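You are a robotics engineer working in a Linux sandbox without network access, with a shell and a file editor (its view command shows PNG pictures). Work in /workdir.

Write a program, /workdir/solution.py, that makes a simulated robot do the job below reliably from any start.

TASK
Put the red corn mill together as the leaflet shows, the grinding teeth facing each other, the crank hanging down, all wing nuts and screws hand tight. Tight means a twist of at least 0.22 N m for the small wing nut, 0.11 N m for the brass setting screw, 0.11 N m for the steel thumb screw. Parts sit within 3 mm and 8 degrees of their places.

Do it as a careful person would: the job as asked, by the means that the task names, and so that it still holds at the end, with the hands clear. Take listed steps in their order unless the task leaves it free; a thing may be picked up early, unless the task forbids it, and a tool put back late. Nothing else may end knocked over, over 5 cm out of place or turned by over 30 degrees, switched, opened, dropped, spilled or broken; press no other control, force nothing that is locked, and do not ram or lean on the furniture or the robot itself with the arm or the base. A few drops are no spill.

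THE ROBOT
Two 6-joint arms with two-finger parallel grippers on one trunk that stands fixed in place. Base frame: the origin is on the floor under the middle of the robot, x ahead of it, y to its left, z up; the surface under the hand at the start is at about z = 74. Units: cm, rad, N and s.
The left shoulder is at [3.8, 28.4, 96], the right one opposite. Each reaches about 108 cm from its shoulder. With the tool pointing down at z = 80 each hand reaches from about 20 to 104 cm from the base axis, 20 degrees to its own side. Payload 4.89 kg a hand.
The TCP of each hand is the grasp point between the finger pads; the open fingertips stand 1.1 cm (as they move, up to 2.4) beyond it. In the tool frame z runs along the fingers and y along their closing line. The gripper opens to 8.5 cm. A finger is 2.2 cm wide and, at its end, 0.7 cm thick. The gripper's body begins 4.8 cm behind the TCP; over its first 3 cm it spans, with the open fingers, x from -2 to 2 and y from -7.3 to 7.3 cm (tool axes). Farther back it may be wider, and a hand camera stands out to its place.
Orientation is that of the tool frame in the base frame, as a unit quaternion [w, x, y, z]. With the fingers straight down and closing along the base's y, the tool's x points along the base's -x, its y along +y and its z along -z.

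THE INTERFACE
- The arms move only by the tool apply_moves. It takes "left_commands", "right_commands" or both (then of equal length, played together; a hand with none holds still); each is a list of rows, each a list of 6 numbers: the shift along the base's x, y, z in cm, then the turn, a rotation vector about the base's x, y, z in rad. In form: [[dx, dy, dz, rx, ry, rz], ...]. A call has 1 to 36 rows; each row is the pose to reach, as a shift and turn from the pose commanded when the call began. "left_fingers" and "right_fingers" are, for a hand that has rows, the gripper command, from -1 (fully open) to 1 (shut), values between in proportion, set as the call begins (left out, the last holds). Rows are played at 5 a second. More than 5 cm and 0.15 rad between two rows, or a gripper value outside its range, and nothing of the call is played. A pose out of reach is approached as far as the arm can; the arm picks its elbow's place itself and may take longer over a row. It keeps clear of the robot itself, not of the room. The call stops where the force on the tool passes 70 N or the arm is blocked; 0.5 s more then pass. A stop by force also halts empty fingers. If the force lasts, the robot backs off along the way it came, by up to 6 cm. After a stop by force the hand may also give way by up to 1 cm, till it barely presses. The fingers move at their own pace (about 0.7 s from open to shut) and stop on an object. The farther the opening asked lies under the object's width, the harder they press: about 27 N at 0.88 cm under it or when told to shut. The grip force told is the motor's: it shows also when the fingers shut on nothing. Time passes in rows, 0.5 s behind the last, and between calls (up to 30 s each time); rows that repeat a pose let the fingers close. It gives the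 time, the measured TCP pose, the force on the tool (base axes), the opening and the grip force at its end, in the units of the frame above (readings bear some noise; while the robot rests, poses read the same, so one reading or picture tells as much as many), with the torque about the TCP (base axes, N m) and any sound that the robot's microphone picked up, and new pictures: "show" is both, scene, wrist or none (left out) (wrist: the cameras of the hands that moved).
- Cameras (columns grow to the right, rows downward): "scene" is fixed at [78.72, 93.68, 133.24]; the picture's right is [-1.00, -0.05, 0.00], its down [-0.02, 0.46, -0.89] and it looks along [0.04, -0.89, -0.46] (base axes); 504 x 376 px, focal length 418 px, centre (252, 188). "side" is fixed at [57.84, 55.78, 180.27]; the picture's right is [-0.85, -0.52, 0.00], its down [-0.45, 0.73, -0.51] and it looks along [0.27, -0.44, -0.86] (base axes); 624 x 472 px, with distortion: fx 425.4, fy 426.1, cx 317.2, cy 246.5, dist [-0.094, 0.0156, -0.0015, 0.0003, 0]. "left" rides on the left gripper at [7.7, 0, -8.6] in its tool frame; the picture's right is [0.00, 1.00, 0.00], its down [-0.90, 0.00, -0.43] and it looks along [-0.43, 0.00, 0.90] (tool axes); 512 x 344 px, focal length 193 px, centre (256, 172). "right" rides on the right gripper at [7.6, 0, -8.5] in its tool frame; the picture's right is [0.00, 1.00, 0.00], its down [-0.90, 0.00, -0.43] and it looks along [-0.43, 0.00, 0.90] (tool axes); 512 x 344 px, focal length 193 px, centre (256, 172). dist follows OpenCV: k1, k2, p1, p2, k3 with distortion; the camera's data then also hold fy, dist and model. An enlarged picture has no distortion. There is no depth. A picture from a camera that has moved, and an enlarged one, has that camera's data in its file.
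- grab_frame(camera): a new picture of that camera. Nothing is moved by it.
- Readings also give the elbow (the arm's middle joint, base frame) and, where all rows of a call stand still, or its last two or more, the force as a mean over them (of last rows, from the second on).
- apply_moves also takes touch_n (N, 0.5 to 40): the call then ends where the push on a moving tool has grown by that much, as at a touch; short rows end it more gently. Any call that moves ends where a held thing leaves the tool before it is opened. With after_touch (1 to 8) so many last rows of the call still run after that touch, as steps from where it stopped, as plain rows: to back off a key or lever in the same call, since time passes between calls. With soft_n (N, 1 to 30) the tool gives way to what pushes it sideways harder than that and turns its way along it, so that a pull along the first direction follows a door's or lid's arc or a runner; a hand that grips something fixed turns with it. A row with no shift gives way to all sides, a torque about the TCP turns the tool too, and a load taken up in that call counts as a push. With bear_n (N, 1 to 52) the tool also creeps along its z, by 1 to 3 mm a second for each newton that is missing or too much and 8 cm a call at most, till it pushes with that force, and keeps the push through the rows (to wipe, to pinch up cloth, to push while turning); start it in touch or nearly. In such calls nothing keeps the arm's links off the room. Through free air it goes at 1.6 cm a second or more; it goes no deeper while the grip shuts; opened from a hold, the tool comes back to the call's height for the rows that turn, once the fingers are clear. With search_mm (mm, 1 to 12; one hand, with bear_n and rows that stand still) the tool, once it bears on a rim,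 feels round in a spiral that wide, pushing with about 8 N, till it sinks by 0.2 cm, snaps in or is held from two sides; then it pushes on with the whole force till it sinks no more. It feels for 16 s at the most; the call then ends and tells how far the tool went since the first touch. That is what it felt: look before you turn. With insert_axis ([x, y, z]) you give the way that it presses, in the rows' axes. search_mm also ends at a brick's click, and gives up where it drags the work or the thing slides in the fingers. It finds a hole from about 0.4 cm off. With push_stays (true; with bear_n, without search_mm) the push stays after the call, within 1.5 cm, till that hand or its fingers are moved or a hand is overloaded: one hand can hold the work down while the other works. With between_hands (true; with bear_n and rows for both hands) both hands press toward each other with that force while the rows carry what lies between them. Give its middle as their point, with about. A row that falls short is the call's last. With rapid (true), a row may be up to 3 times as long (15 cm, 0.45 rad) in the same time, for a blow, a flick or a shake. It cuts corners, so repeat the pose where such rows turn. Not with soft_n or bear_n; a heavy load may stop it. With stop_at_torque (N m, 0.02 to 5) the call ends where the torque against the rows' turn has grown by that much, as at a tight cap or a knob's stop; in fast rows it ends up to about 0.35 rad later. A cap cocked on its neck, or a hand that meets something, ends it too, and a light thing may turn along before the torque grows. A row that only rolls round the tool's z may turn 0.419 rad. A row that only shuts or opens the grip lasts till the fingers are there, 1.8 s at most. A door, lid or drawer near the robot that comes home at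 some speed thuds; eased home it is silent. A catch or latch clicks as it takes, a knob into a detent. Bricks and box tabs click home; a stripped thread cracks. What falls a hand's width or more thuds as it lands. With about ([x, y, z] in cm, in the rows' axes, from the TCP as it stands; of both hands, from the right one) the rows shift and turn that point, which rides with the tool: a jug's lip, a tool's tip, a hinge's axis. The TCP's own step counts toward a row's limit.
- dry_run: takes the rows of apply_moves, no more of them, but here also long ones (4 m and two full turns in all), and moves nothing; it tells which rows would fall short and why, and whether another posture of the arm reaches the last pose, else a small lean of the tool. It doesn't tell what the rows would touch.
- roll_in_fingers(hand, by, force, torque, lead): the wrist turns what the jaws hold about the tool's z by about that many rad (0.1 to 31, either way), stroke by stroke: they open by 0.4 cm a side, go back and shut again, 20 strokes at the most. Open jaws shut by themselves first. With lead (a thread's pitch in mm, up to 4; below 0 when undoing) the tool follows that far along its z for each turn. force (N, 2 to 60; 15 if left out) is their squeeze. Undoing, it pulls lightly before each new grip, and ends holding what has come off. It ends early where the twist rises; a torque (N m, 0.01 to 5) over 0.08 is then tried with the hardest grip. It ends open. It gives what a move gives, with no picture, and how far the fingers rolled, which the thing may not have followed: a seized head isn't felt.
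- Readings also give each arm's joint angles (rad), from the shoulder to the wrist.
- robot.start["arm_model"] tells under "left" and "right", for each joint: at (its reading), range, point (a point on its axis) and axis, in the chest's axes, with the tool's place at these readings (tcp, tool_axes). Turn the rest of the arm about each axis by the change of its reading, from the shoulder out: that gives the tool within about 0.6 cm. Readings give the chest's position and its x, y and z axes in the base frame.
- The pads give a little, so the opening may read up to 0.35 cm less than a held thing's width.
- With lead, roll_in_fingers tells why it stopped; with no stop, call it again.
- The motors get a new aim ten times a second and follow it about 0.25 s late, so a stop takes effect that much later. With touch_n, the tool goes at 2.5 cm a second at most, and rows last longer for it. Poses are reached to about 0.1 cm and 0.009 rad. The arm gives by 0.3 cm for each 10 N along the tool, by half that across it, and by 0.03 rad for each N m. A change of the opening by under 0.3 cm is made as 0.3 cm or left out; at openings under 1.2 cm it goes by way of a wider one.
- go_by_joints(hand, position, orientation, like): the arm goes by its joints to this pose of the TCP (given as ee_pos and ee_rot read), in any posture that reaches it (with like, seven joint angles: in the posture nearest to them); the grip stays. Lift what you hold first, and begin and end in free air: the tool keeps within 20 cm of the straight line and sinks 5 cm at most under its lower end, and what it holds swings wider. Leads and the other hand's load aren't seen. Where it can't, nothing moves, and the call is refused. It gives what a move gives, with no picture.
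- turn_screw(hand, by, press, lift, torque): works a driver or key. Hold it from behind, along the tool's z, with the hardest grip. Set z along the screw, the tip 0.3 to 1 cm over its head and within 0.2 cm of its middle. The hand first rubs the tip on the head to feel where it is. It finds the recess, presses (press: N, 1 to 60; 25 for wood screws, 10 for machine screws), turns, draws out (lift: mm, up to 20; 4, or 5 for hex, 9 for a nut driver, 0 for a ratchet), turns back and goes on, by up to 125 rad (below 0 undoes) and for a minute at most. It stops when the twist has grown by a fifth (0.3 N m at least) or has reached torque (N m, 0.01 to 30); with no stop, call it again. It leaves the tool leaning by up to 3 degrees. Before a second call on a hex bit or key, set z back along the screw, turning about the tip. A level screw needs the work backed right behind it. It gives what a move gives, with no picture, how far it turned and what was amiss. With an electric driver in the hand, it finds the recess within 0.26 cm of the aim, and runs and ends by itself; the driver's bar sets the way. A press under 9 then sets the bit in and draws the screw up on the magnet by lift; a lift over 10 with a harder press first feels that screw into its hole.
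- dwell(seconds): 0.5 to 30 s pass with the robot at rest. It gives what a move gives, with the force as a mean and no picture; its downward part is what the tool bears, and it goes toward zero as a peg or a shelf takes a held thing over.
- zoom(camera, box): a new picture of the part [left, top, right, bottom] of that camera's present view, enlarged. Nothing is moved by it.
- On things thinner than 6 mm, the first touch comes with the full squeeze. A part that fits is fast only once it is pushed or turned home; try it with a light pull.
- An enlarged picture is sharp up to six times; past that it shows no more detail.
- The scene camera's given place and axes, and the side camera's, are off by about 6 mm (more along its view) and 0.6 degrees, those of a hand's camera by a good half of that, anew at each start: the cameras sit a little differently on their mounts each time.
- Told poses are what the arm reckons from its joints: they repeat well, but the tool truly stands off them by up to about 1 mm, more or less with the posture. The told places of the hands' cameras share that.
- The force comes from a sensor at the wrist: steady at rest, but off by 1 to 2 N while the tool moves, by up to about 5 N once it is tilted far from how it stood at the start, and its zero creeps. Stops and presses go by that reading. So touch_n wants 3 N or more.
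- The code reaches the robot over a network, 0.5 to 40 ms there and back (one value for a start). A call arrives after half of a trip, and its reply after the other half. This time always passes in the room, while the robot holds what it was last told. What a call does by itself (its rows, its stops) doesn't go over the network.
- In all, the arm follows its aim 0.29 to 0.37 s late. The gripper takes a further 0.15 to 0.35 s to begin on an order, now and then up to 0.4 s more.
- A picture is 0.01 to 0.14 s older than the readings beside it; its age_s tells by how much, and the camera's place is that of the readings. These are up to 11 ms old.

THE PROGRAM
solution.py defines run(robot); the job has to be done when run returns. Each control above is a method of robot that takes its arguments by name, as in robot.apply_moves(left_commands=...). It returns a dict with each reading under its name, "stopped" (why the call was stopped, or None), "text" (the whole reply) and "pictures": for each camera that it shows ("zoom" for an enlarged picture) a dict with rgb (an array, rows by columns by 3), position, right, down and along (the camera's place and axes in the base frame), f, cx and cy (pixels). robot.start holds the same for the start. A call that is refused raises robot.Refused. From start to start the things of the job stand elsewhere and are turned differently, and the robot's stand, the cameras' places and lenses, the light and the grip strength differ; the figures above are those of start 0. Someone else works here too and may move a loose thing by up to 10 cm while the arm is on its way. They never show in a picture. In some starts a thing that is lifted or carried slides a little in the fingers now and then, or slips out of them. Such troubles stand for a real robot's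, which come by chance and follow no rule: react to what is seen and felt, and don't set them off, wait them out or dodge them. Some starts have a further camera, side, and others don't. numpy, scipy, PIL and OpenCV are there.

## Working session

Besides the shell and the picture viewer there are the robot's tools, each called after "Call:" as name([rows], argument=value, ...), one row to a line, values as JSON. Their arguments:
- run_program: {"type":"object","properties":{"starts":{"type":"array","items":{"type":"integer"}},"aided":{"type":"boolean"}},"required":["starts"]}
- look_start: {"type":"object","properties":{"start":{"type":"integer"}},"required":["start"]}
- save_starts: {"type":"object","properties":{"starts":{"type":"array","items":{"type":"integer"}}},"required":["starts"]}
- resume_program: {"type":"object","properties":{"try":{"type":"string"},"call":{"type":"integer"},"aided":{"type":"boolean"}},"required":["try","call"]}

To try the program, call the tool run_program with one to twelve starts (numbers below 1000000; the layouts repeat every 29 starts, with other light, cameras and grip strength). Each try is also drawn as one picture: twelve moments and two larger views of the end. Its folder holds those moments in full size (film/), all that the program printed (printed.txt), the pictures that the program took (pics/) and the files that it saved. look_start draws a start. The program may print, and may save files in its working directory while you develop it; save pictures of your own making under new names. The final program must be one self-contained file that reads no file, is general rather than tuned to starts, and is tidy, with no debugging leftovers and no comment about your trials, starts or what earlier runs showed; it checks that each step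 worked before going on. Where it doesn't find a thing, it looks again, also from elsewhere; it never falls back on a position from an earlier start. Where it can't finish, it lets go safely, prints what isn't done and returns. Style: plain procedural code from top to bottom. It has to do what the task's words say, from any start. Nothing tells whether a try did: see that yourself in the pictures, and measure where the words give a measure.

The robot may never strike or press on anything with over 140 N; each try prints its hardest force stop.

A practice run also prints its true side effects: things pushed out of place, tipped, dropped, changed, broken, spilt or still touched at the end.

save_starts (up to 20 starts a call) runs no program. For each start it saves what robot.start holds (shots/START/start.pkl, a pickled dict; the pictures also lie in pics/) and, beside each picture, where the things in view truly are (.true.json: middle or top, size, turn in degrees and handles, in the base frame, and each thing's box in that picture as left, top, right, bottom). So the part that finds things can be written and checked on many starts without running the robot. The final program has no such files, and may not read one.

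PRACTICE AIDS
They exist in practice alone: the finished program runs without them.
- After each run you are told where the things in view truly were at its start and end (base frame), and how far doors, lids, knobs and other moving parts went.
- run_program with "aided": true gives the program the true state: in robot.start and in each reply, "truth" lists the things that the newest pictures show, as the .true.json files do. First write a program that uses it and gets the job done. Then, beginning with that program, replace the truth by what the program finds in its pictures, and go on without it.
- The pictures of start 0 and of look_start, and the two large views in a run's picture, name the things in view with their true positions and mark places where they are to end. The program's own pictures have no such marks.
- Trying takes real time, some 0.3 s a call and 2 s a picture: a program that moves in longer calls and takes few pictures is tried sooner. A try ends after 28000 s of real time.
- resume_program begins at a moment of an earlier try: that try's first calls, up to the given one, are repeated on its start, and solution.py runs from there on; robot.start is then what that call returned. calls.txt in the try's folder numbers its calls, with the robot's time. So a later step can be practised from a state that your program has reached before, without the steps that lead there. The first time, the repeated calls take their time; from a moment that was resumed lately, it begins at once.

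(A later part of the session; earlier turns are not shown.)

```bash
cd /workdir; cat src/a_math.py src/b_solid.py src/c_things.py src/c_w_parts.py
```

```text
from functools import cache

import cv2
import numpy as np
from scipy.optimize import least_squares
from scipy.spatial import ConvexHull, cKDTree
from scipy.spatial.transform import Rotation

X, Y, Z = np.eye(3)


# ---------------------------------------------------------------- poses (4 x 4 matrices, cm)

def vec(*values):
    return np.array(values, float)


def unit(v):
    v = np.asarray(v, float)
    return v / np.maximum(np.linalg.norm(v, axis=-1, keepdims=True), 1e-12)


def grid(low, high, step):
    lines = [np.arange(a, b + 1e-6, step) for a, b in zip(low, high)]
    return np.stack(np.meshgrid(*lines), -1).reshape(-1, len(low))


def pose(place=(0, 0, 0), turn=(0, 0, 0)):
    T = np.eye(4)
    T[:3, :3] = cv2.Rodrigues(vec(*turn))[0]
    T[:3, 3] = place
    return T


def shift(x=0.0, y=0.0, z=0.0):
    return pose((x, y, z))


def spin(axis, angle):
    return pose(turn=np.asarray(axis, float) * angle)


def turns(axis, count):
    return [spin(axis, 2 * np.pi * k / count) for k in range(count)]


def aim(place, z, x):
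    """The pose at a place with its z along one direction and its x toward another."""
    z = unit(z)
    x = unit(x - z * np.dot(x, z))
    T = np.eye(4)
    T[:3] = np.c_[x, np.cross(z, x), z, place]
    return T


def inv(T):
    return np.linalg.inv(T)


def apply(T, points):
    return np.asarray(points, float) @ T[:3, :3].T + T[:3, 3]


def turn_of(T):
    return Rotation.from_matrix(T[:3, :3]).as_rotvec()


def moved(T, offset):
    """T shifted by an offset given in the outer frame."""
    return pose(offset) @ T


def back(T, way):
    """T drawn back along its own z."""
    return T @ shift(z=-way)


def distance(a, b):
    return float(np.linalg.norm(a[:3, 3] - b[:3, 3]))


def angle(a, b):
    return float(np.linalg.norm(turn_of(inv(a) @ b)))


def between(a, b, share):
    """The pose that share of the way from a to b."""
    T = a @ pose(turn=turn_of(inv(a) @ b) * share)
    T[:3, 3] = a[:3, 3] + (b - a)[:3, 3] * share
    return T



# ---------------------------------------------------------------- solids and their outlines

def loft(outlines, heights, axis):
    """A solid through flat outlines that are stacked along axis 0, 1 or 2."""
    rings = np.array([np.c_[o, np.full(len(o), h)] for o, h in zip(outlines, heights)])
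    return rings[..., [[2, 0, 1], [0, 2, 1], [0, 1, 2]][axis]]


def lathe(axis, *profile, sides=32):
    """A turned solid from (radius, height) pairs; a negative radius is half the side of a square."""
    a = np.arange(sides) * 2 * np.pi / sides
    circle = np.c_[np.cos(a), np.sin(a)]
    square = circle / np.abs(circle).max(1, keepdims=True)
    return loft([circle * r if r >= 0 else square * -r for r, _ in profile], [h for _, h in profile], axis)


def rod(axis, radius, low, high, sides=32):
    return lathe(axis, (0, low), (radius, low), (radius, high), (0, high), sides=sides)


def prism(axis, outline, low, high):
    outline = np.asarray(outline, float)
    middle = np.broadcast_to(outline.mean(0), outline.shape)
    return loft([middle, outline, outline, middle], [low, low, high, high], axis)


def block(x, y, z):
    return prism(2, [(x[0], y[0]), (x[1], y[0]), (x[1], y[1]), (x[0], y[1])], *z)


def mirrored(solid, axis=0):
    return [solid, solid * np.where(np.arange(3) == axis, -1, 1)]


def shape(*solids):
    """Triangles, edges with the normals of the two faces that meet there, and points all over the surface."""
    triangles, edges = [], []
    for s in solids:
        n = np.roll(s, -1, 1)
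        triangles += [np.stack([s[:-1], n[:-1], n[1:]], 2), np.stack([s[:-1], n[1:], s[1:]], 2)]
        normal = unit(np.cross(n[1:] - s[:-1], s[1:] - n[:-1]))
        padded = np.concatenate([normal[-1:], normal, normal[:1]])
        first = 0 if np.allclose(s[0], s[-1]) else 1
        edges += [np.stack([s, n, padded[:-1], padded[1:]], 2)[first:-1],
                  np.stack([s[:-1], s[1:], np.roll(normal, 1, 1), normal], 2)]
    triangles = np.concatenate([t.reshape(-1, 3, 3) for t in triangles])
    edges = np.concatenate([e.reshape(-1, 4, 3) for e in edges])
    area = np.linalg.norm(np.cross(triangles[:, 1] - triangles[:, 0], triangles[:, 2] - triangles[:, 0]), axis=1)
    chance = np.random.default_rng(0)
    picked = triangles[chance.choice(len(area), int(area.sum() * 6), p=area / area.sum())]
    points = np.r_[triangles.reshape(-1, 3), (picked * chance.dirichlet([0.5] * 3, len(picked))[..., None]).sum(1)]
    points = points[np.unique(np.round(points / 0.45), axis=0, return_index=True)[1]]
    return {"triangles": triangles[area > 1e-6], "edges": edges, "points": points}


def pixels(picture, points):
    """Pixel places of points given in the camera's frame."""
    return points[..., :2] / np.maximum(points[..., 2:], 0.5) * picture["f"] + picture["centre"]


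def hidden(points, triangles, slack=0.06):
    """Which points (camera frame) lie behind one of the triangles."""
    a, b, c = triangles[triangles[:, :, 2].max(1) > 0].transpose(1, 0, 2)
    planes = np.stack([np.cross(b, c), np.cross(c, a), np.cross(a, b)])
    volume = (a * planes[0]).sum(1)
    planes = (planes / np.where(np.abs(volume) < 1e-9, 1e-9, volume)[:, None]).astype(np.float32)
    rays = points.astype(np.float32)
    u, v, w = rays @ planes[0].T, rays @ planes[1].T, rays @ planes[2].T
    behind = u + v + w > 1 + slack / np.linalg.norm(points, axis=1)[:, None]
    return ((u > 0) & (v > 0) & (w > 0) & behind).any(1)


def outline(picture, form, seen, blockers=(), gap=4.0, margin=3):
    """Points on the edges of a shape that show in a picture, and the edges' directions (shape's frame).

    seen is the shape's pose in the camera's frame; blockers are (shape, seen) pairs that may hide it."""
    a, b, n1, n2 = form["edges"].transpose(1, 0, 2)
    sight = unit((a + b) / 2 - inv(seen)[:3, 3])
    rim = (n1 * sight).sum(1) * (n2 * sight).sum(1) < 0
    sharp = np.abs((n1 * n2).sum(1)) < 0.8
    span = np.linalg.norm(pixels(picture, apply(seen, b)) - pixels(picture, apply(seen, a)), axis=1)
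    ends = np.cumsum(np.minimum(span, 600) * (rim | sharp))
    marks = np.arange(gap / 2, ends[-1], gap)
    k = np.searchsorted(ends, marks)
    share = (ends[k] - marks) / np.minimum(span[k], 600)
    points = a[k] + share[:, None] * (b - a)[k]
    q = apply(seen, points)
    at = pixels(picture, q)
    keep = (q[:, 2] > 1) & (at > margin).all(1) & (at < picture["size"] - 1 - margin).all(1)
    normal = unit(np.cross(sight[k], (b - a)[k])) @ seen[:3, :3].T * 0.004
    if keep.any():
        solid = np.concatenate([apply(T, f["triangles"]) for f, T in [(form, seen), *blockers]])
        corners = pixels(picture, solid)
        solid = solid[(corners.max(1) > at[keep].min(0)).all(1) & (corners.min(1) < at[keep].max(0)).all(1)
                      & (solid[..., 2].min(1) < q[:, 2].max())]
        keep[keep] = ~(hidden((q + normal)[keep], solid) & hidden((q - normal)[keep], solid))
    return points[keep], unit(b - a)[k][keep]


def edge_frames(picture, seen, points, directions):
    """Pixel places of outline points and the unit normals of the outline there."""
    at = pixels(picture, apply(seen, points))
    along = unit(pixels(picture, apply(seen, points + 0.01 * directions)) - at)
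    return at, along[:, ::-1] * (1, -1)


def edge_offsets(picture, at, normal, reach):
    """How far along each normal the likeliest colour edge lies (pixels), and how strong it is."""
    n = int(np.ceil(reach)) + 2
    steps = np.arange(-n, n + 1.0)
    grid = (at[:, None, None] + steps[:, None, None] * normal[:, None, None]
            + np.arange(-2.0, 3)[:, None] * (normal[:, ::-1] * (1, -1))[:, None, None])
    grid = grid.reshape(len(at), -1, 2).astype(np.float32)
    colour = cv2.remap(picture["image"], grid, None, cv2.INTER_LINEAR, borderMode=cv2.BORDER_REPLICATE)
    colour = colour.reshape(len(at), len(steps), 5, 3).mean(2)
    g = np.linalg.norm(colour[:, 2:] - colour[:, :-2], axis=2)
    left, mid, right = g[:, :-2], g[:, 1:-1], g[:, 2:]
    merit = (mid >= left) * (mid > right) * mid / (mid + 8) * np.exp(-(steps[2:-2] / reach) ** 2)
    rows, best = np.arange(len(at)), merit.argmax(1)
    left, mid, right = left[rows, best], mid[rows, best], right[rows, best]
    fine = np.clip(0.5 * (right - left) / np.maximum(2 * mid - left - right, 1e-6), -0.5, 0.5)
    return steps[2:-2][best] + fine, mid * (merit.max(1) > 0)


def prepared(raw):
    """A picture in Lab colours, with its lens data."""
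    lab = cv2.cvtColor(np.asarray(raw["rgb"], np.float32) / 255, cv2.COLOR_RGB2Lab)
    image = cv2.GaussianBlur(lab * np.float32([1, 1.2, 1.2]), (0, 0), 0.9)
    return {"image": image, "size": vec(*image.shape[1::-1]), "f": float(raw["f"]),
            "centre": vec(raw["cx"], raw["cy"]) - 0.5, "maps": {}}


# ---------------------------------------------------------------- the mill's parts, each in its own frame

def body_solids():
    """The origin is on the mill's axis in the spigot's face; y points out of the front and z up."""
    return [lathe(1, (0, -9), (2.04, -9), (2.04, -0.16), (2.2, 0), (2.3, 0), (2.4, -0.1), (2.4, -0.8), (3.09, -0.8),
                  (3.09, -1.41), (2.69, -1.41), (2.69, -10.8), (1.5, -12), (1.29, -13.6), (0.87, -13.6),
                  (0.87, -11.6), (0, -11.6)),
            lathe(2, (2.7, 0), (2.7, 5.19), (2.27, 5.19), (2.27, 1.8), (0, 1.8)) + (0, -6.3, 0),
            *mirrored(block((2.6, 6.35), (-1.94, -1.02), (-0.856, 0.856))),
            *mirrored(lathe(1, (0, -1.02), (0.743, -1.02), (0.743, 4), (0.3, 4), (0.3, 5.57), (0.22, 5.65), (0, 5.65),
                            sides=24) + (5.6, 0, 0)),
            prism(2, [(-0.35, -0.8), (0.35, -0.8), (0.35, -0.16), (0.2, 0), (-0.2, 0), (-0.35, -0.16)], 2.3, 2.71),
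            lathe(2, (-0.59, 2.5), (-0.59, 4), (-0.41, 4), (-0.41, 5.45), (-0.28, 5.8), (0, 5.8), sides=8)
            + (0, -2.31, 0),
            rod(2, 1.5, -10, -2.3) + (0, -6.3, 0),
            block((-4.75, 4.75), (-11.21, -1.39), (-15.5, -14.63))]


def ring_solids():
    a = np.linspace(0.193, 2 * np.pi - 0.193, 34)
    circle = np.c_[np.sin(a), np.cos(a)]
    bore, mouth = (np.r_[[(0.47, 2.81)], circle * r, [(-0.47, 2.81)]] for r in (2.45, 2.55))
    rim = np.r_[[(0.05, 1)], circle, [(-0.05, 1)]] * 4.09
    return [loft([mouth, rim, rim, bore, bore, mouth], [0, 0, 0.69, 0.69, 0.1, 0], 1)]


def auger_solids():
    turns = np.linspace(0, 4.25, 103)[:, None]
    radius, side = vec(1.11, 1.99, 1.99, 1.11), vec(-0.31, -0.2, 0.2, 0.31)
    flights = np.stack([radius * np.sin(2 * np.pi * turns), -9.7 + 2.15 * turns + side,
                        radius * np.cos(2 * np.pi * turns)], -1)
    return [flights, lathe(1, (0, -17.35), (-0.32, -17.35), (-0.563, -16.75), (-0.563, -14.55), (0.8, -14.55),
                           (0.8, -11.32), (1.11, -11.32), (1.99, -10.43), (1.99, -10.13), (1.21, -10.13),
                           (1.21, -0.34), (1.99, -0.34), (1.99, 0), (-0.804, 0), (-0.804, 1.56), (-0.52, 2.12),
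                           (0.5, 2.12), (0.5, 3.34), (0.4, 3.44), (0, 3.44))]


def guard_solids():
    a = np.linspace(-1.048, 1.048, 9)[:, None]
    radius, side = vec(4.49, 4.8, 4.8, 4.49), vec(1.19, 1.19, 3.8, 3.8)
    arch = np.stack([radius * np.sin(a), side + 0 * a, radius * np.cos(a) - 4], -1)
    first, last = (np.broadcast_to(end.mean(0), (1, 4, 3)) for end in arch[[0, -1]])
    return [np.concatenate([first, arch, last]),
            lathe(2, (-0.418, 0), (-0.754, 0), (-0.754, 1.6), (-0.418, 1.6), (-0.418, 0), sides=8),
            block((-0.59, 0.59), (0.754, 1.21), (0.62, 1.15)), block((-0.49, 0.49), (1.21, 3.58), (0.78, 2.96))]


def screw_solids(half_head, shank, collar):
    head = half_head + [(-x, z) for x, z in half_head[::-1]]
    return [lathe(2, (0, 0), (shank, 0), (shank, 1.9), (collar, 1.9), (collar, 2.2), (0, 2.2), sides=24),
            prism(1, head, -0.28, 0.28)]


NUT = shape(lathe(2, (0.32, 0), (0.84, 0), (0.7, 1), (0.32, 1), (0.32, 0), sides=24),
            *mirrored(prism(1, [(0.5, 0.05), (1.7, 0.8), (1.7, 1.7), (1.19, 1.9), (0.5, 0.98)], -0.227, 0.227)))
SOCKET = shape(rod(2, 1.1, -0.2, 1.8))
SHAPES = {
    "mill": shape(*body_solids()),
    "ring": shape(*ring_solids()),
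    "auger": shape(*auger_solids()),
    "disc": shape(lathe(1, (-0.83, 0), (4.09, 0), (4.09, 0.69), (1.59, 0.69), (1.59, 2.02), (-0.83, 2.02), (-0.83, 0))),
    "thimble": shape(lathe(2, (0, 1.32), (0.53, 1.32), (0.53, 0), (1, 0), (1, 1.5), (0.78, 1.62), (0, 1.62))),
    "yoke": shape(lathe(1, (0.4, -0.51), (1.08, -0.51), (1.08, 0.9), (0.4, 0.9), (0.4, -0.51)),
                  *mirrored(lathe(1, (0.49, -0.5), (1.09, -0.5), (1.09, 0.5), (0.49, 0.5), (0.49, -0.5)) + (5.6, 0, 0)),
                  *mirrored(block((0.8, 4.8), (-0.454, 0.454), (-0.7, 0.7)))),
    "first wing nut": NUT,
    "second wing nut": NUT,
    "setting screw": shape(*screw_solids([(0.69, 2.13), (2, 2.65), (2, 3.62), (1.5, 4)], 0.4, 0.7)),
    "collar": shape(lathe(2, (0.827, 0), (1.39, 0), (1.39, 0.9), (0.9, 0.9), (0.827, 0.82), (0.827, 0))),
    "crank": shape(lathe(1, (-0.585, -1.1), (1.4, -1.1), (1.4, 1.1), (-0.585, 1.1), (-0.585, -1.1)),
                   lathe(2, (0.785, 1), (0.785, 2.19), (0.3, 2.19), (0.3, 1), sides=24),
                   prism(1, [(-0.89, -1), (0.89, -1), (0.62, -12.7), (-0.62, -12.7)], -0.4, 0.4),
                   lathe(1, (0, -0.4), (1.1, -0.4), (1.41, -0.9), (1.41, -7.5), (0.9, -7.92), (0, -7.92), sides=24)
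                   + (0, 0, -12)),
    "thumb screw": shape(*screw_solids([(0.58, 2.07), (1.4, 2.62), (1.4, 3.62), (0.9, 4)], 0.3, 0.65)),
    "guard": shape(*guard_solids()),
    "hopper": shape(lathe(2, (1.77, 0), (2.16, 0), (2.16, 1.75), (2.69, 1.75), (6.25, 9.3), (6.14, 10.76),
                          (5.83, 10.76), (5.83, 9.3), (2.33, 1.95), (1.77, 1.95), (1.77, 0))),
    "cover": shape(lathe(2, (0, 0), (5.45, 0), (5.45, 0.76), (6.5, 0.76), (6.5, 1.5), (1.25, 1.7), (1.25, 3.8),
                         (0.96, 4.1), (0, 4.1))),
    "board": shape(block((-19.85, 5.95), (-17.65, 8.1), (-16.5, -15.5)),
                   lathe(2, (4.2, -14.63), (2.2, -13), (1.5, -10)) + (0, -6.3, 0)),
    "backdrop": shape(prism(1, [(10, -16.5), (10.2, -16.5), (25.2, 11), (25, 11)], -3, 55)),
    "ring holder": shape(block((-3.05, 3.05), (-0.7, -0.05), (-4.1, -2.3)),
                         block((-3.05, 3.05), (0.85, 1.45), (-4.1, -2.3))),
    "disc holder": shape(block((-3.05, 3.05), (-0.7, -0.1), (-4.1, -2.35)),
                         block((-3.05, 3.05), (0.8, 1.45), (-4.1, -2.35)),
                         block((-14.4, 14), (-11.95, 11.3), (-5.1, -4.1)),
                         *[block((x, x + 2), (y, y + 0.7), (-4.1, -3.1)) for x in (-0.25, 5.3) for y in (-8.7, -6.8)],
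                         *[rod(2, 0.25, -4.1, -3.5, sides=8) + (11, y, 0) for y in (2.6, 8.45)]),
    "auger holder": shape(*[s for y in ((-9.85, -8.7), (-1.95, -0.65))
                            for s in mirrored(block((1.7, 2.8), y, (-2.8, -1.1)))]),
    "guard holder": shape(block((-0.6, 0.6), (-0.6, 0.6), (-2.05, 0)), rod(2, 0.35, 0, 1.7, sides=8)),
    "setting screw holder": SOCKET,
    "thumb screw holder": SOCKET,
}

FORWARD, BACKWARD = spin(X, -np.pi / 2), spin(X, np.pi / 2)
SEATS = {  # in the mill's frame and in the leaflet's order
    "ring": shift(y=-0.8),
    "auger": shift(y=-0.03),
    "disc": shift(y=0.12),
    "thimble": shift(y=2.15) @ FORWARD,
    "yoke": shift(y=4.46),
    "first wing nut": shift(-5.6, 4.95) @ FORWARD,
    "second wing nut": shift(5.6, 4.95) @ FORWARD,
    "setting screw": shift(y=3.77) @ FORWARD,
    "collar": shift(y=-13.6) @ BACKWARD,
    "crank": shift(y=-15.65),
    "thumb screw": shift(0, -15.65, 0.56),
    "guard": shift(0, -2.31, 4),
    "hopper": shift(0, -6.3, 3.44),
    "cover": shift(0, -6.3, 13.44),
}

LAID_OUT = {  # how the parts stand on a flat top or in their holders, the most distinct ones first
    "hopper": shift(),
    "cover": shift(),
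    "crank": shift(z=1.4) @ spin(Y, np.pi / 2),
    "auger": shift(z=2.8),
    "ring": shift(z=4.05),
    "disc": shift(z=4.1),
    "guard": shift(z=2.05),
    "yoke": shift(z=1.1),
    "collar": shift(),
    "thimble": shift(),
    "thumb screw": shift(z=0.2),
    "setting screw": shift(z=0.2),
    "first wing nut": shift(),
    "second wing nut": shift(),
}
CARRIERS = {"setting screw": "yoke", "thumb screw": "crank", "cover": "hopper"}

link = {}       # the robot and the table's height
readings = {}   # its latest readings
where = {}      # the poses of the things that have been found, in the base frame
hands = {}      # for each hand: the pose commanded, where its camera sits, and what it holds in which way


class Setback(Exception):
    """A step did not go as it should."""


def points_of(name):
    return apply(where[name], SHAPES[name]["points"])


def middle_of(name, T):
    return apply(T, SHAPES[name]["points"].mean(0))


@cache
def radius_of(name):
    points = SHAPES[name]["points"]
    return np.linalg.norm(points - points.mean(0), axis=1).max()


def seat_of(name):
    """Where a part belongs, going by the part that carries it."""
    carrier = CARRIERS.get(name)
    return (where[carrier] @ inv(SEATS[carrier]) if carrier else where["mill"]) @ SEATS[name]


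# ---------------------------------------------------------------- how each part is held and put on

def fingertip(opening):
    """How far the fingertips stand beyond the TCP."""
    return np.sqrt(5.75 ** 2 - (opening / 2 - 0.55) ** 2) - 3.3


def pinch(point, depth, toward, side, thickness):
    """A grip: the tool's pose with the fingertips at a depth beyond a point, and the thickness that they hold.

    side is where the camera goes."""
    return aim(vec(*point) + unit(toward) * (depth - fingertip(thickness)), toward, side), thickness


def leaning(point, depth, axis, degrees, sides, thickness):
    """Grips from above that lean about an axis."""
    return [pinch(point, depth, apply(spin(axis, np.radians(d)), -Z), side, thickness)
            for d in degrees for side in sides]


def upright(low, degrees, thickness):
    """Grips on a standing round part that lean either way and keep the fingers' corners at a height."""
    leans = [side * np.radians(d) for d in degrees for side in (1, -1)]
    return [pinch((0.5 * np.sin(a), 0, low + 1.1 * abs(np.sin(a))), 0, apply(spin(Y, -a), -Z), X, thickness)
            for a in leans]


def part(hand, axis, ways, standoff, grips, pinches, depth=-0.3, slack=1.3):
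    """A part goes on against an axis of its own, from a standoff on, and fits in so many ways round that axis.

    Its hand takes it in one of the grips down to a depth before the seat, and opens by the slack.
    The pinches (a point, the closing line, the thickness) are where it can be held for other purposes."""
    return {"hand": hand, "axis": axis, "turns": turns(axis, ways), "standoff": standoff, "grips": grips,
            "pinches": pinches, "depth": depth, "slack": slack}


def wing_nut():
    return part("left", Z, 2, 1.1, [pinch((0, 0, z), 0, -Z, X, 0.45) for z in (1.15,)],
                [((0, 0, 1.25), X, 3.4), ((0, 0, 0.35), Y, 1.6), ((0, 0, 1.5), Y, 0.45)])


def screw(hand, shank, head):
    return part(hand, Z, 2, 2.1, [pinch((0, 0, 2.6), 0, -Z, X, 0.56)],
                [((0, 0, 0.7), X, shank), ((0, 0, 0.7), Y, shank), ((0, 0, 3.1), X, head), ((0, 0, 3.2), Y, 0.56)])


PARTS = {
    "ring": part("left", Y, 1, 1.3, leaning((0, 0.39, 0), -3.3, Y, (-38, -45, -32), (-X, X), 0.8),
                 [(apply(T, (0, 0.39, 3.3)), Y, 0.8) for T in turns(Y, 12)]
                 + [(apply(T, (0, 0.38, 3.14)), T[:3, 2], 1.9) for T in turns(Y, 12)], depth=-0.2, slack=0.8),
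    "auger": part("left", Y, 4, 18.3, leaning((0, -4.86, 0), 1.2, X, (-15, -22), (Y,), 3.98),
                  [((0, y, 0), T[:3, 0], 3.98) for y in (-7.7, -2) for T in turns(Y, 16)[:4]], depth=6.6),
    "disc": part("left", Y, 4, 3.8, leaning((0, 2.05, 0), 0.9, X, (-35, -42), (Y,), 3.18)
                 + leaning((0, 1.15, 0), 0, X, (-90, -75), (Z, -Z), 3.18),
                 [(apply(T, (0, 0.3, 3.2)), Y, 0.8) for T in turns(Y, 12)[:3]]
                 + [(point, T[:3, 0], thickness) for point, thickness in (((0, 1.5, 0), 3.18), ((0, 0.35, 0), 8.18))
                    for T in turns(Y, 12)[:3]], depth=-0.5),
    "thimble": part("left", Z, 12, 1.7, upright(0.2, (15, 25, 35, 45, 60), 2) + upright(0.85, (0,), 2),
                    [((0, 0, z), X, 2) for z in (0.35, 0.8, 1.2)]),
    "yoke": part("left", Y, 2, 2.1, leaning((0, 0.195, 0), -0.2, Y, (-20, -28), (-X, X), 1.41),
                 [((3, 0, 0), Z, 1.4), ((3, 0, 0), Y, 0.91), ((0, 0.2, 0), Z, 2.16)], depth=0.85, slack=0.45),
    "first wing nut": wing_nut(),
    "second wing nut": wing_nut(),
    "setting screw": screw("left", 0.8, 4),
    "collar": part("right", Z, 12, 4.2, upright(0.15, (8, 18, 30, 42), 2.78), [((0, 0, 0.45), X, 2.78)]),
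    "crank": part("right", -Y, 1, 3.3, leaning((0, 0, -5), 0.7, Y, (-60, -66), (-Z,), 0.8),
                  [((0, 0, -8.5), Y, 0.8), ((0, 0, -8.5), X, 1.44), ((0, 0, -3), Y, 0.8), ((0, 0, 0), X, 2.8),
                   ((0, -2.2, -12), X, 2.82), ((0, -2.2, -12), Z, 2.82)]),
    "thumb screw": screw("right", 0.6, 2.8),
    "guard": part("left", Z, 1, 2.3, leaning((0, 2.4, 1.4), 0, X, (-20, -28), (Y,), 1.05),
                  [((0, 2.4, 2), X, 1.05), ((0, 0, 0.8), X, 1.51)]
                  + [((x, 2.5, -0.3), Y, 2.61) for x in (-2.8, 2.8)]
                  + [(apply(spin(Y, a), (0, 2.5, 4.65)) - 4 * Z, apply(spin(Y, a), Z), 0.45) for a in (-0.7, 0.7)]),
    "hopper": part("right", Z, 12, 2.3, leaning((0, 6, 10), 0.7, Y, (0, 25, -25), (X, -X), 0.35),
                   [((0, 6, 10), Y, 0.35), ((0, 0, 0.8), X, 4.32)]),
    "cover": part("right", Z, 12, 1.5, leaning((0, 0, 2.5), 0, Y, (35, -35, 42, -42), (X,), 2.5),
                  [((0, 0, 3), X, 2.5), ((0, 4.6, 0.8), Z, 1.58)]),
}
THREADS = {  # the pitch, the twist that counts as tight, and an opening in which the wings can turn
    "first wing nut": (0.1, 0.22, 4.2), "second wing nut": (0.1, 0.22, 4.2),
    "setting screw": (0.125, 0.11, 4.8), "thumb screw": (0.1, 0.11, 3.8)}
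ROUND = ("thimble", "collar", "hopper", "cover")
NEARLY_ROUND = (*ROUND, "ring", "disc", "auger")


def way_out(name):
    return seat_of(name)[:3, :3] @ PARTS[name]["axis"]


def nearest_seat(name):
    """The seated pose that is turned most like the part as it is now."""
    all_round = name in ROUND or name in THREADS
    seats = [seat_of(name) @ turn for turn in (turns(Z, 180) if all_round else PARTS[name]["turns"])]
    return min(seats, key=lambda seat: angle(seat, where[name]))


def off_seat(name):
    """How far a part stands before its seat, how far beside the way there, and how much askew."""
    seat, out = nearest_seat(name), way_out(name)
    offset = (where[name] - seat)[:3, 3]
    return offset @ out, np.linalg.norm(np.cross(offset, out)), angle(seat, where[name])
```

```bash
cd /workdir; cat src/d_arm.py src/e_see.py
```

```text
# ---------------------------------------------------------------- the arms' geometry and the room around them

SHOULDER = vec(6, 42, 0)
UPPER_ARM, FOREARM, WRIST = 42.5, 39.2, (13.4, 10, 24.2)
JOINT_RANGE = np.array([(-2.9, 2.9), (-1.6, 1.9), (0.15, 2.8), (-1.1, 4.7), (0, 2.9), (-2.93, 2.93)])
SIDE = {"left": 1, "right": -1}
MIRROR = {"left": np.eye(4), "right": np.diag(vec(1, -1, 1, 1))}


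def call(control, **arguments):
    try:
        reply = getattr(link["robot"], control)(**arguments)
    except link["robot"].Refused as refusal:
        raise Setback(f"{control} was refused: {refusal}") from refusal
    readings.update(reply)
    return reply


def tool(hand):
    w, x, y, z = readings[hand + "_ee_rot"]
    return pose(readings[hand + "_ee_pos"], Rotation.from_quat([x, y, z, w]).as_rotvec())


def joints(hand):
    return np.delete(vec(*readings[hand + "_joint angles"]), 2)


def width(hand):
    return readings[hand + "_gripper_width"]


def shoulder(hand):
    return pose(link["robot"].start["chest position"]) @ MIRROR[hand] @ pose(SHOULDER)


def posture(hand, q):
    """The tool's pose for six joint angles, and the places of the joints from the elbow on."""
    elbow = shoulder(hand) @ spin(Z, -q[0]) @ spin(Y, q[1]) @ shift(z=UPPER_ARM)
    first = elbow @ spin(Y, q[2]) @ shift(z=FOREARM) @ spin(Y, -q[3])
    second = first @ shift(y=-WRIST[0])
    third = second @ shift(x=WRIST[1]) @ spin(X, q[4] - np.pi / 2) @ spin(Y, np.pi) @ spin(Z, -q[5])
    return third @ shift(z=WRIST[2]) @ MIRROR[hand], np.array([T[:3, 3] for T in (elbow, first, second, third)])


def reach(hand, target):
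    """The joint angles that take the tool to a pose with the elbow up, or None."""
    T = inv(shoulder(hand)) @ target @ MIRROR[hand] @ shift(z=-WRIST[2])
    swing = np.arctan2(T[1, 3], T[0, 3]) + np.arcsin(min(1, WRIST[0] / np.hypot(T[0, 3], T[1, 3])))
    T = spin(Z, -swing) @ T
    pitch = np.arctan2(-T[0, 2], -T[2, 2])
    x, z = T[0, 3] - WRIST[1] * np.cos(pitch), T[2, 3] + WRIST[1] * np.sin(pitch)
    bend = np.arccos(np.clip((x * x + z * z - UPPER_ARM ** 2 - FOREARM ** 2) / (2 * UPPER_ARM * FOREARM), -1, 1))
    lift = np.arctan2(x, z) - np.arctan2(FOREARM * np.sin(bend), UPPER_ARM + FOREARM * np.cos(bend))
    q = vec(-swing, lift, bend, lift + bend - pitch, np.arccos(np.clip(-T[1, 2], -1, 1)), np.arctan2(-T[1, 0], T[1, 1]))
    return q if ((q >= JOINT_RANGE[:, 0]) & (q <= JOINT_RANGE[:, 1])).all() else None


def gripper_boxes(opening):
    """Boxes round one finger, the gripper's body and its camera, as x, y and z ranges in the tool's frame."""
    y, tip = opening / 2, fingertip(opening)
    return np.array([((-1.1, 1.1), (y, y + 0.7), (tip - 0.8, tip)),
                     ((-1.1, 1.1), (y, y + 1.35), (tip - 3.7, tip - 0.8)),
                     ((-1.95, 1.95), (y, y + 1.5), (-8, tip - 3.7)),
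                     ((-1.35, 1.35), (y, y + 3.2), (-8, tip - 3.9)),
                     ((-1.35, 1.35), (0, y / 2 + 4.8), (-8, -4.3)),
                     ((-1.35, 1.35), (0, 6.8), (-10.3, -6)),
                     ((-1.95, 1.95), (0, 3.7), (-8, -4.8)),
                     ((-3.3, 3.3), (0, 3.75), (-12, -7.9)),
                     ((-5.4, 0), (0, 2), (-12, -8.2)),
                     ((0, 9.6), (0, 1.5), (-11.5, -8.2))])


def arm_balls(T, places):
    """Centres and radii of balls that fill an arm from the elbow to the gripper's base."""
    ends = np.r_[places, [apply(T, (0, 0, -15))]]
    centres = np.concatenate([np.linspace(a, b, n) for a, b, n in zip(ends, ends[1:], (10, 4, 4, 4))])
    return np.r_[centres, [apply(T, (0, 0, -12))]], np.r_[np.full(19, 5.6), 4.8, 4.2, 4.0, 3.9]


def other(hand):
    return "right" if hand == "left" else "left"


def parking(hand):
    return aim((52, 30 * SIDE[hand], link["table"] + 38), -Z, -X)


def surroundings(hand, without=(), later=(), alone=False):
    """What a hand has to keep clear of: points on all things, and balls that fill the other arm.

    later lists tool poses that the other hand is about to take; alone counts on that hand being parked."""
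    points = [points_of(name) for name in where if name not in (hands[hand]["load"], *without)]
    centres, radii = [], []
    now = reach(other(hand), parking(other(hand))) if alone else joints(other(hand))
    for q in [now] + [reach(other(hand), T) for T in later]:
        if q is not None:
            T, places = posture(other(hand), q)
            balls = arm_balls(T, places)
            centres += [*balls[0], *apply(T, [(0, 0, -1), (0, 3, -6), (0, -3, -6), (7.5, 0, -10)])]
            radii += [*balls[1], 6, 5, 5, 3.5]
    return cKDTree(np.concatenate(points or [np.zeros((1, 3))])), np.array(centres), np.array(radii)


def gripper_gaps(T, opening, points):
    """How far each of some points lies outside a gripper."""
    boxes, near = gripper_boxes(opening), apply(inv(T), points)
    near[:, 1] = np.abs(near[:, 1])
    outside = np.maximum(boxes[..., 0] - near[:, None], near[:, None] - boxes[..., 1])
    return (np.linalg.norm(np.maximum(outside, 0), axis=2) + np.minimum(outside.max(2), 0)).min(1)


def clearance(hand, q, opening, around, load=None):
    """The least gap between an arm, with the points of its load (tool frame), and its surroundings.

    The room that parts not yet found could take up over the table counts as taken."""
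    tree, others, other_radii = around
    T, places = posture(hand, q)
    centres, radii = arm_balls(T, places)
    boxes = gripper_boxes(opening)
    gaps = gripper_gaps(T, opening, np.r_[tree.data[tree.query_ball_point(apply(T, (1, 0, -5)), 14)], others])
    gaps[-len(others):] -= other_radii + 2
    up = T[2, :3]
    lowest = T[2, 3] + min((boxes * (up * (1, side, 1))[:, None]).min(2).sum(1).min() for side in (1, -1))
    floor = link["table"] + max([min(2 * radius_of(name), 12) for name in SEATS if name not in where], default=0)
    gap = min(gaps.min(), lowest - floor, (tree.query(centres)[0] - radii).min() - 0.5,
              (centres[:, 2] - radii).min() - floor - 0.5,
              (np.linalg.norm(centres[:, None] - others, axis=2) - radii[:, None] - other_radii).min() - 2)
    if load is not None:
        points = apply(T, load)
        gap = min(gap, tree.query(points, distance_upper_bound=5)[0].min() - 0.2, points[:, 2].min() - link["table"])
    return min(gap, 4)


def comfort(hand, target, opening, around):
    """How well a tool pose suits: room round the hand, an elbow that is not stretched, a wrist that is not straight."""
    q = reach(hand, target)
    if q is None:
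        return -np.inf
    gap = clearance(hand, q, opening, around)
    return min(gap, 0.2) * 10 + min(gap, 1) + min(q[2], 0.8) + 2 * min(q[4], 0.2) - max(abs(q[5]) - 2.5, 0)


def load_points(hand):
    name = hands[hand]["load"]
    return apply(hands[hand]["grip"], SHAPES[name]["points"][::2]) if name else None


# ---------------------------------------------------------------- moving

def play(hand, poses, **options):
    """Plays tool poses as the rows of one call, and keeps track of the pose that is commanded."""
    start = hands[hand]["goal"]
    rows = [np.r_[(T - start)[:3, 3], turn_of(T @ inv(start))].tolist() for T in poses]
    reply = call("apply_moves", **{hand + "_commands": rows}, **options)
    goal = tool(hand) if reply["stopped"] else poses[-1]
    if "row's line" in (reply["stopped"] or ""):
        line = [between(a, b, share) for a, b in zip([start, *poses], poses) for share in np.linspace(0, 1, 12)]
        goal = min(line, key=lambda T: distance(T, tool(hand)) + 10 * angle(T, tool(hand)))
    hands[hand]["goal"] = goal
    if hands[hand]["load"]:
        where[hands[hand]["load"]] = tool(hand) @ hands[hand]["grip"]
    if "left the tool" in (reply["stopped"] or ""):
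        raise Setback("a part has slipped out of the fingers")
    return reply["stopped"]


def glide(hand, path, speed=3.0, rate=0.11, **options):
    """Moves through tool poses with a gentle start and end; speed and rate are per row. Tells what stopped it."""
    path = [hands[hand]["goal"], *path]
    costs = [max(distance(a, b) / speed, angle(a, b) / rate, 1e-6) for a, b in zip(path, path[1:])]
    marks = np.r_[0, np.cumsum(costs)]
    pieces = int(np.ceil(marks[-1] / 24))
    count = np.arange(int(np.ceil(marks[-1] / pieces)) + 2)
    steps = np.cumsum(np.minimum(1, np.minimum(count + 1, len(count) - count) / 3))
    for piece in range(pieces):
        at = np.interp((piece + steps / steps[-1]) * marks[-1] / pieces, marks, np.arange(len(path)))
        index = np.minimum(at.astype(int), len(path) - 2)
        stopped = play(hand, [between(path[k], path[k + 1], a - k) for k, a in zip(index, at)], **options)
        if stopped:
            return stopped
    return None


def go(hand, *path, **options):
    """A move that is not meant to touch anything."""
    stopped = glide(hand, path, **options)
    if not stopped and (distance(tool(hand), path[-1]) > 0.4 or angle(tool(hand), path[-1]) > 0.04):
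        call("dwell", seconds=0.5)
        hands[hand]["goal"] = tool(hand)
        stopped = glide(hand, path[-1:], **options)
    if stopped or distance(tool(hand), path[-1]) > 1:
        hands[hand]["goal"] = tool(hand)
        raise Setback(f"the {hand} hand did not get there ({stopped or 'it fell short'})")


def joint_path(corners):
    path = []
    for a, b in zip(corners, corners[1:]):
        path += list(np.linspace(a, b, int((np.abs(b - a) * (80, 70, 45, 25, 25, 10)).max() / 1.5) + 2)[1:])
    return path


def free_way(hand, target):
    """The shortest of several ways to a tool pose that keeps clear of everything, or None."""
    first, last = joints(hand), reach(hand, target)
    if last is None:
        return None
    around, load = surroundings(hand), load_points(hand)

    def gap(q):
        return clearance(hand, q, width(hand), around, load)

    def detours(T):
        offsets = [(0, 0, 4), (-3, 0, 9), (-8, 0, 16), (-20, 0, 24), -6 * T[:3, 2], 4 * Z - 12 * T[:3, 2]]
        found = [reach(hand, moved(T, offset)) for offset in offsets]
        return [[]] + [[q] for q in found if q is not None]

    ways = [joint_path([first, *a, *b, last]) for a in detours(tool(hand)) for b in detours(target)]
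    first_gap, last_gap = gap(first), gap(last)
    for margin in (2, 0.8) if last_gap > -0.25 else ():
        for way in sorted(ways, key=len):
            steps = np.arange(1, len(way) + 1)
            need = np.minimum(margin, np.minimum(first_gap + 0.15 * steps, last_gap + 0.15 * steps[::-1]) - 0.3)
            if all(gap(way[k]) >= need[k] for k in np.argsort(steps % 6, kind="stable")):
                return [posture(hand, q)[0] for q in way]
    return None


def follow(hand, way):
    go(hand, *way, speed=3.0 if hands[hand]["load"] else 4.5, rate=0.13)


def travel(hand, target, insist=True):
    """Goes to a tool pose through free air; if need be, the other hand makes room."""
    way = free_way(hand, target)
    if not way and insist and not hands[other(hand)]["load"]:
        travel(other(hand), parking(other(hand)), insist=False)
        way = free_way(hand, target)
    if not way:
        raise Setback(f"there is no free way for the {hand} hand")
    follow(hand, way)


def park(hand):
    if distance(tool(hand), parking(hand)) > 1:
        travel(hand, parking(hand))


def set_fingers(hand, opening):
    play(hand, [hands[hand]["goal"]], **{hand + "_fingers": float(np.clip(1 - opening / 4.25, -1, 1))})


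# ---------------------------------------------------------------- looking and measuring

def told_pose(raw):
    return aim(raw["position"], raw["along"], raw["right"])


def camera(hand):
    return tool(hand) @ hands[hand]["mount"] @ hands[hand]["lens"]


@cache
def gripper_shape(opening, boxes=10):
    return shape(*[solid for box in gripper_boxes(opening)[:boxes] for solid in mirrored(block(*box), 1)])


def plain_view(hand, points):
    """Where points show in a hand's plain picture, and that picture's size."""
    plain = link["robot"].start["pictures"][hand]
    size = vec(*plain["rgb"].shape[1::-1])
    lens = {"f": plain["f"], "centre": vec(plain["cx"], plain["cy"])}
    return np.clip(pixels(lens, apply(inv(camera(hand)), points)), 0, size), size


def enlarged(hand, corner, size):
    return call("zoom", camera=hand, box=np.r_[corner, corner + size].tolist())["pictures"]["zoom"]


def as_picture(hand, raw):
    grippers = [(gripper_shape(round(width(h) + 0.1, 1), 7 if h == hand else 10), inv(camera(hand)) @ tool(h))
                for h in hands]
    return {**prepared(raw), "hand": hand, "told": told_pose(raw), "grippers": grippers}


def snapshot(hand, points):
    """An enlarged picture of what a hand's camera sees round some points."""
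    at, size = plain_view(hand, points)
    half = size * np.clip((np.ptp(at, axis=0) / size).max() / 2 + 0.025, 1 / 12, 0.5)
    middle = np.clip((at.min(0) + at.max(0)) / 2, half, size - half)
    return as_picture(hand, enlarged(hand, middle - half, 2 * half))


def panorama(hand, points):
    """A large picture of what a hand's camera sees round some points, joined from four-fold enlargements."""
    at, size = plain_view(hand, points)
    tile = size / 4
    count = np.clip(np.ceil(np.ptp(at, axis=0) / tile), 1, 4).astype(int)
    corner = np.clip(np.round((at.min(0) + at.max(0) - count * tile) / 2), 0, size - count * tile)
    tiles = [[enlarged(hand, corner + tile * (i, j), tile) for i in range(count[0])] for j in range(count[1])]
    return as_picture(hand, {**tiles[0][0], "rgb": np.vstack([np.hstack([t["rgb"] for t in row]) for row in tiles])})


def eye(picture):
    return picture["told"] @ hands[picture["hand"]]["lens"]


def blockers(picture, name):
    """The fingers and the other things that could hide a part of a thing, with their poses in the camera's frame."""
    view = inv(eye(picture))
    return picture["grippers"] + [(SHAPES[thing], view @ T) for thing, T in where.items() if thing != name]


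def nudge(x):
    return pose(x[:3], x[3:6])


def edge_maps(picture, slack):
    """For eight directions, how much likelier than round about an edge lies within slack pixels; and the maps' scale."""
    scale = 2 ** -max(0, np.round(2 * np.log2(slack / 2)) / 2)
    if scale not in picture["maps"]:
        image = cv2.resize(picture["image"], None, fx=scale, fy=scale, interpolation=cv2.INTER_AREA)
        gx, gy = cv2.Sobel(image, -1, 1, 0) / 4, cv2.Sobel(image, -1, 0, 1) / 4
        xx, xy, yy = (gx * gx).sum(2), (gx * gy).sum(2), (gy * gy).sum(2)
        strength, direction = (xx + yy) / (xx + yy + 30), np.arctan2(2 * xy, xx - yy) / 2
        cross = cv2.getStructuringElement(cv2.MORPH_CROSS, (3, 3))
        maps = [cv2.dilate(strength * np.cos(direction - np.float32(k * np.pi / 8)) ** 12, cross) for k in range(8)]
        picture["maps"][scale] = np.pad([m - 0.7 * cv2.blur(m, (21, 21)) for m in maps], ((0, 0), (1, 1), (1, 1)))
    return picture["maps"][scale], scale


def slopes_of(points, frame):
    """How points move with each of three shifts along and three turns about a frame's axes (6 x points x 3)."""
    axes = frame[:3, :3].T[:, None]
    return np.r_[np.broadcast_to(axes, (3, *points.shape)), np.cross(axes, points - frame[:3, 3])]


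def match(picture, name, T, frame, changes, step, hiders=()):
    """How well a thing's outline lies on a picture's edges, to within about step, for many changes of its pose."""
    view = inv(eye(picture))
    per_cm = picture["f"] / max(apply(view @ T, SHAPES[name]["points"])[:, 2].mean(), 3)
    points, directions = outline(picture, SHAPES[name], view @ T, hiders, max(2, 0.5 * step * per_cm), margin=-500)
    if len(points) < 8:
        return np.zeros(len(changes))
    some = np.linspace(0, len(points) - 1, min(len(points), 80)).astype(int)
    normal = edge_frames(picture, view @ T, points[some], directions[some])[1]
    bins = np.round(np.arctan2(normal[:, 1], normal[:, 0]) * 8 / np.pi).astype(np.int32) % 8
    maps, scale = edge_maps(picture, 0.7 * step * per_cm)
    seen = apply(view @ T, points[some])
    x, y, z = np.float32(changes) @ np.float32(slopes_of(seen, view @ frame).transpose(2, 0, 1)) + np.float32(seen.T[:, None])
    z = np.float32(picture["f"] * scale) / np.maximum(z, 1)
    middle = np.float32((picture["centre"] + 0.5) * scale + 1)
    column = np.clip(x * z + middle[0], 0, maps.shape[2] - 1).astype(np.int32)
    row = np.clip(y * z + middle[1], 0, maps.shape[1] - 1).astype(np.int32)
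    return maps.ravel()[(bins * maps.shape[1] + row) * maps.shape[2] + column].sum(1) / (len(some) + 8)


def home_in(name, placed, frame, pictures, spread):
    """Tries many changes of a pose in ever narrower boxes; gives the best one and how well it matches."""
    chance, x, box = np.random.default_rng(1), np.zeros(6), 2.5 * spread
    sway = np.linalg.norm(slopes_of(apply(placed(x), SHAPES[name]["points"]), frame), axis=2).mean(1)
    hiders = [blockers(picture, name) for picture in pictures]
    while True:
        step = max((box * sway).max() / 3.5, 0.09)
        changes = np.r_[np.zeros((1, 6)), chance.triangular(-1, 0, 1, (4000, 6)) * box * 1.3]
        scores = np.mean([match(picture, name, placed(x), moved(frame, frame[:3, :3] @ x[:3]), changes, step, hidden_by)
                          for picture, hidden_by in zip(pictures, hiders)], 0)
        best = (scores - 0.003 * (((x + changes) / spread) ** 2).sum(1)).argmax()
        x = x + changes[best]
        if step < 0.1:
            return x, scores[best]
        box = np.minimum(box, 0.6 * (box * sway).max() / sway)


def measure(name, guess, pictures, spread, frame=None):
    """Finds the pose near a guess at which a thing's outline lies best on the pictures' edges.

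    spread tells how far off the guess may be along and about the frame's axes. Also gives the share of the outline
    that is found in each picture, and how well it matches over all."""
    frame, spread = guess if frame is None else frame, vec(*spread)

    def placed(x):
        return frame @ nudge(x) @ inv(frame) @ guess

    x, score = home_in(name, placed, frame, pictures, spread)
    sags = np.repeat([0.0013 * distance(eye(picture), guess) for picture in pictures], 2) * (len(pictures) > 1) + 1e-5
    x, stiffness = np.r_[x, 0 * sags], np.r_[spread, sags] ** -2
    for search in (0.12, 0.08, 0.05, 0.03, 0.01, 0.01):
        matrix, pull, found = np.diag(stiffness), -x * stiffness, []
        for k, picture in enumerate(pictures):
            view = shift(*x[6 + 2 * k:8 + 2 * k]) @ inv(eye(picture))
            seen = view @ placed(x)
            points, directions = outline(picture, SHAPES[name], seen, blockers(picture, name))
            if len(points) < 12:
                found.append(0.4)
                continue
            at, normal = edge_frames(picture, seen, points, directions)
            points = apply(seen, points)
            reach_px = max(2, search * picture["f"] / points[:, 2].mean())
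            offset, strength = edge_offsets(picture, at, normal, reach_px)
            moves = np.zeros((len(x), *points.shape))
            moves[:6] = slopes_of(points, view @ moved(frame, frame[:3, :3] @ x[:3]))
            moves[6 + 2 * k:8 + 2 * k] = np.eye(2, 3)[:, None]
            slopes = ((pixels(picture, points + 1e-4 * moves) - at) * normal).sum(2) / 1e-4
            weight = strength ** 2 / (strength ** 2 + 16) / (1 + (2.5 * offset / reach_px) ** 2) ** 2 / 4
            matrix += (slopes * weight) @ slopes.T
            pull += slopes @ (weight * offset)
            found.append((np.sum((np.abs(offset) < 1.3) & (strength > 2)) + 2) / (len(points) + 5))
        x = x + np.linalg.solve(matrix, pull)
    return placed(x), found, score


def view_poses(hand, point, direction, away, sides):
    """Tool poses from which the camera sees a point along a direction, above the fingers."""
    lens = hands[hand]["mount"] @ hands[hand]["lens"]
    place = vec(*point) - unit(direction) * away
    return [aim(place, direction, np.cross(direction, side)) @ spin(X, -0.2) @ inv(lens) for side in sides]


def go_to_any(hand, targets, later=()):
    """Travels to the first of some tool poses that is within reach and clear of everything."""
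    around = surroundings(hand, later=later)
    for target in targets:
        q = reach(hand, target)
        if q is not None and clearance(hand, q, width(hand), around, load_points(hand)) > 1.5:
            way = free_way(hand, target)
            if way:
                return follow(hand, way)
    raise Setback(f"the {hand} hand finds no place to look from")


def unhidden(name, place):
    """The share of a thing that no other thing hides from a place."""
    others = [apply(T, SHAPES[thing]["triangles"]) for thing, T in where.items() if thing != name]
    view = inv(aim(place, where[name][:3, 3] - place, X + Y))
    points = points_of(name)
    return 1 - hidden(apply(view, points[::len(points) // 40 + 1]), apply(view, np.concatenate(others)), 0.3).mean()


def look_at(hand, name, across=0 * Z, along=0 * Z, margin=0.0):
    """A picture of a thing from where it shows well, if possible across one line of sight and along another."""
    middle, options = middle_of(name, where[name]), []
    for turn in turns(Z, 12):
        for slope in (0.45, 0.8, 1.8):
            direction = apply(turn, unit((1, 0, -slope)))
            score = (2 * unhidden(name, middle - direction * 20) + 0.2 * direction[0] - 0.3 * (slope < 0.5)
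                     - (direction @ across) ** 2 + (direction @ along) ** 2)
            options += [(score - 0.04 * away, direction, away + radius_of(name)) for away in (15, 22, 30)]
    options.sort(key=lambda option: -option[0])
    go_to_any(hand, (T for _, direction, away in options for T in view_poses(hand, middle, direction, away, [-Z, Z])))
    return snapshot(hand, np.concatenate([points_of(name) + margin * corner for corner in grid([-1] * 3, [1] * 3, 2)]))
```

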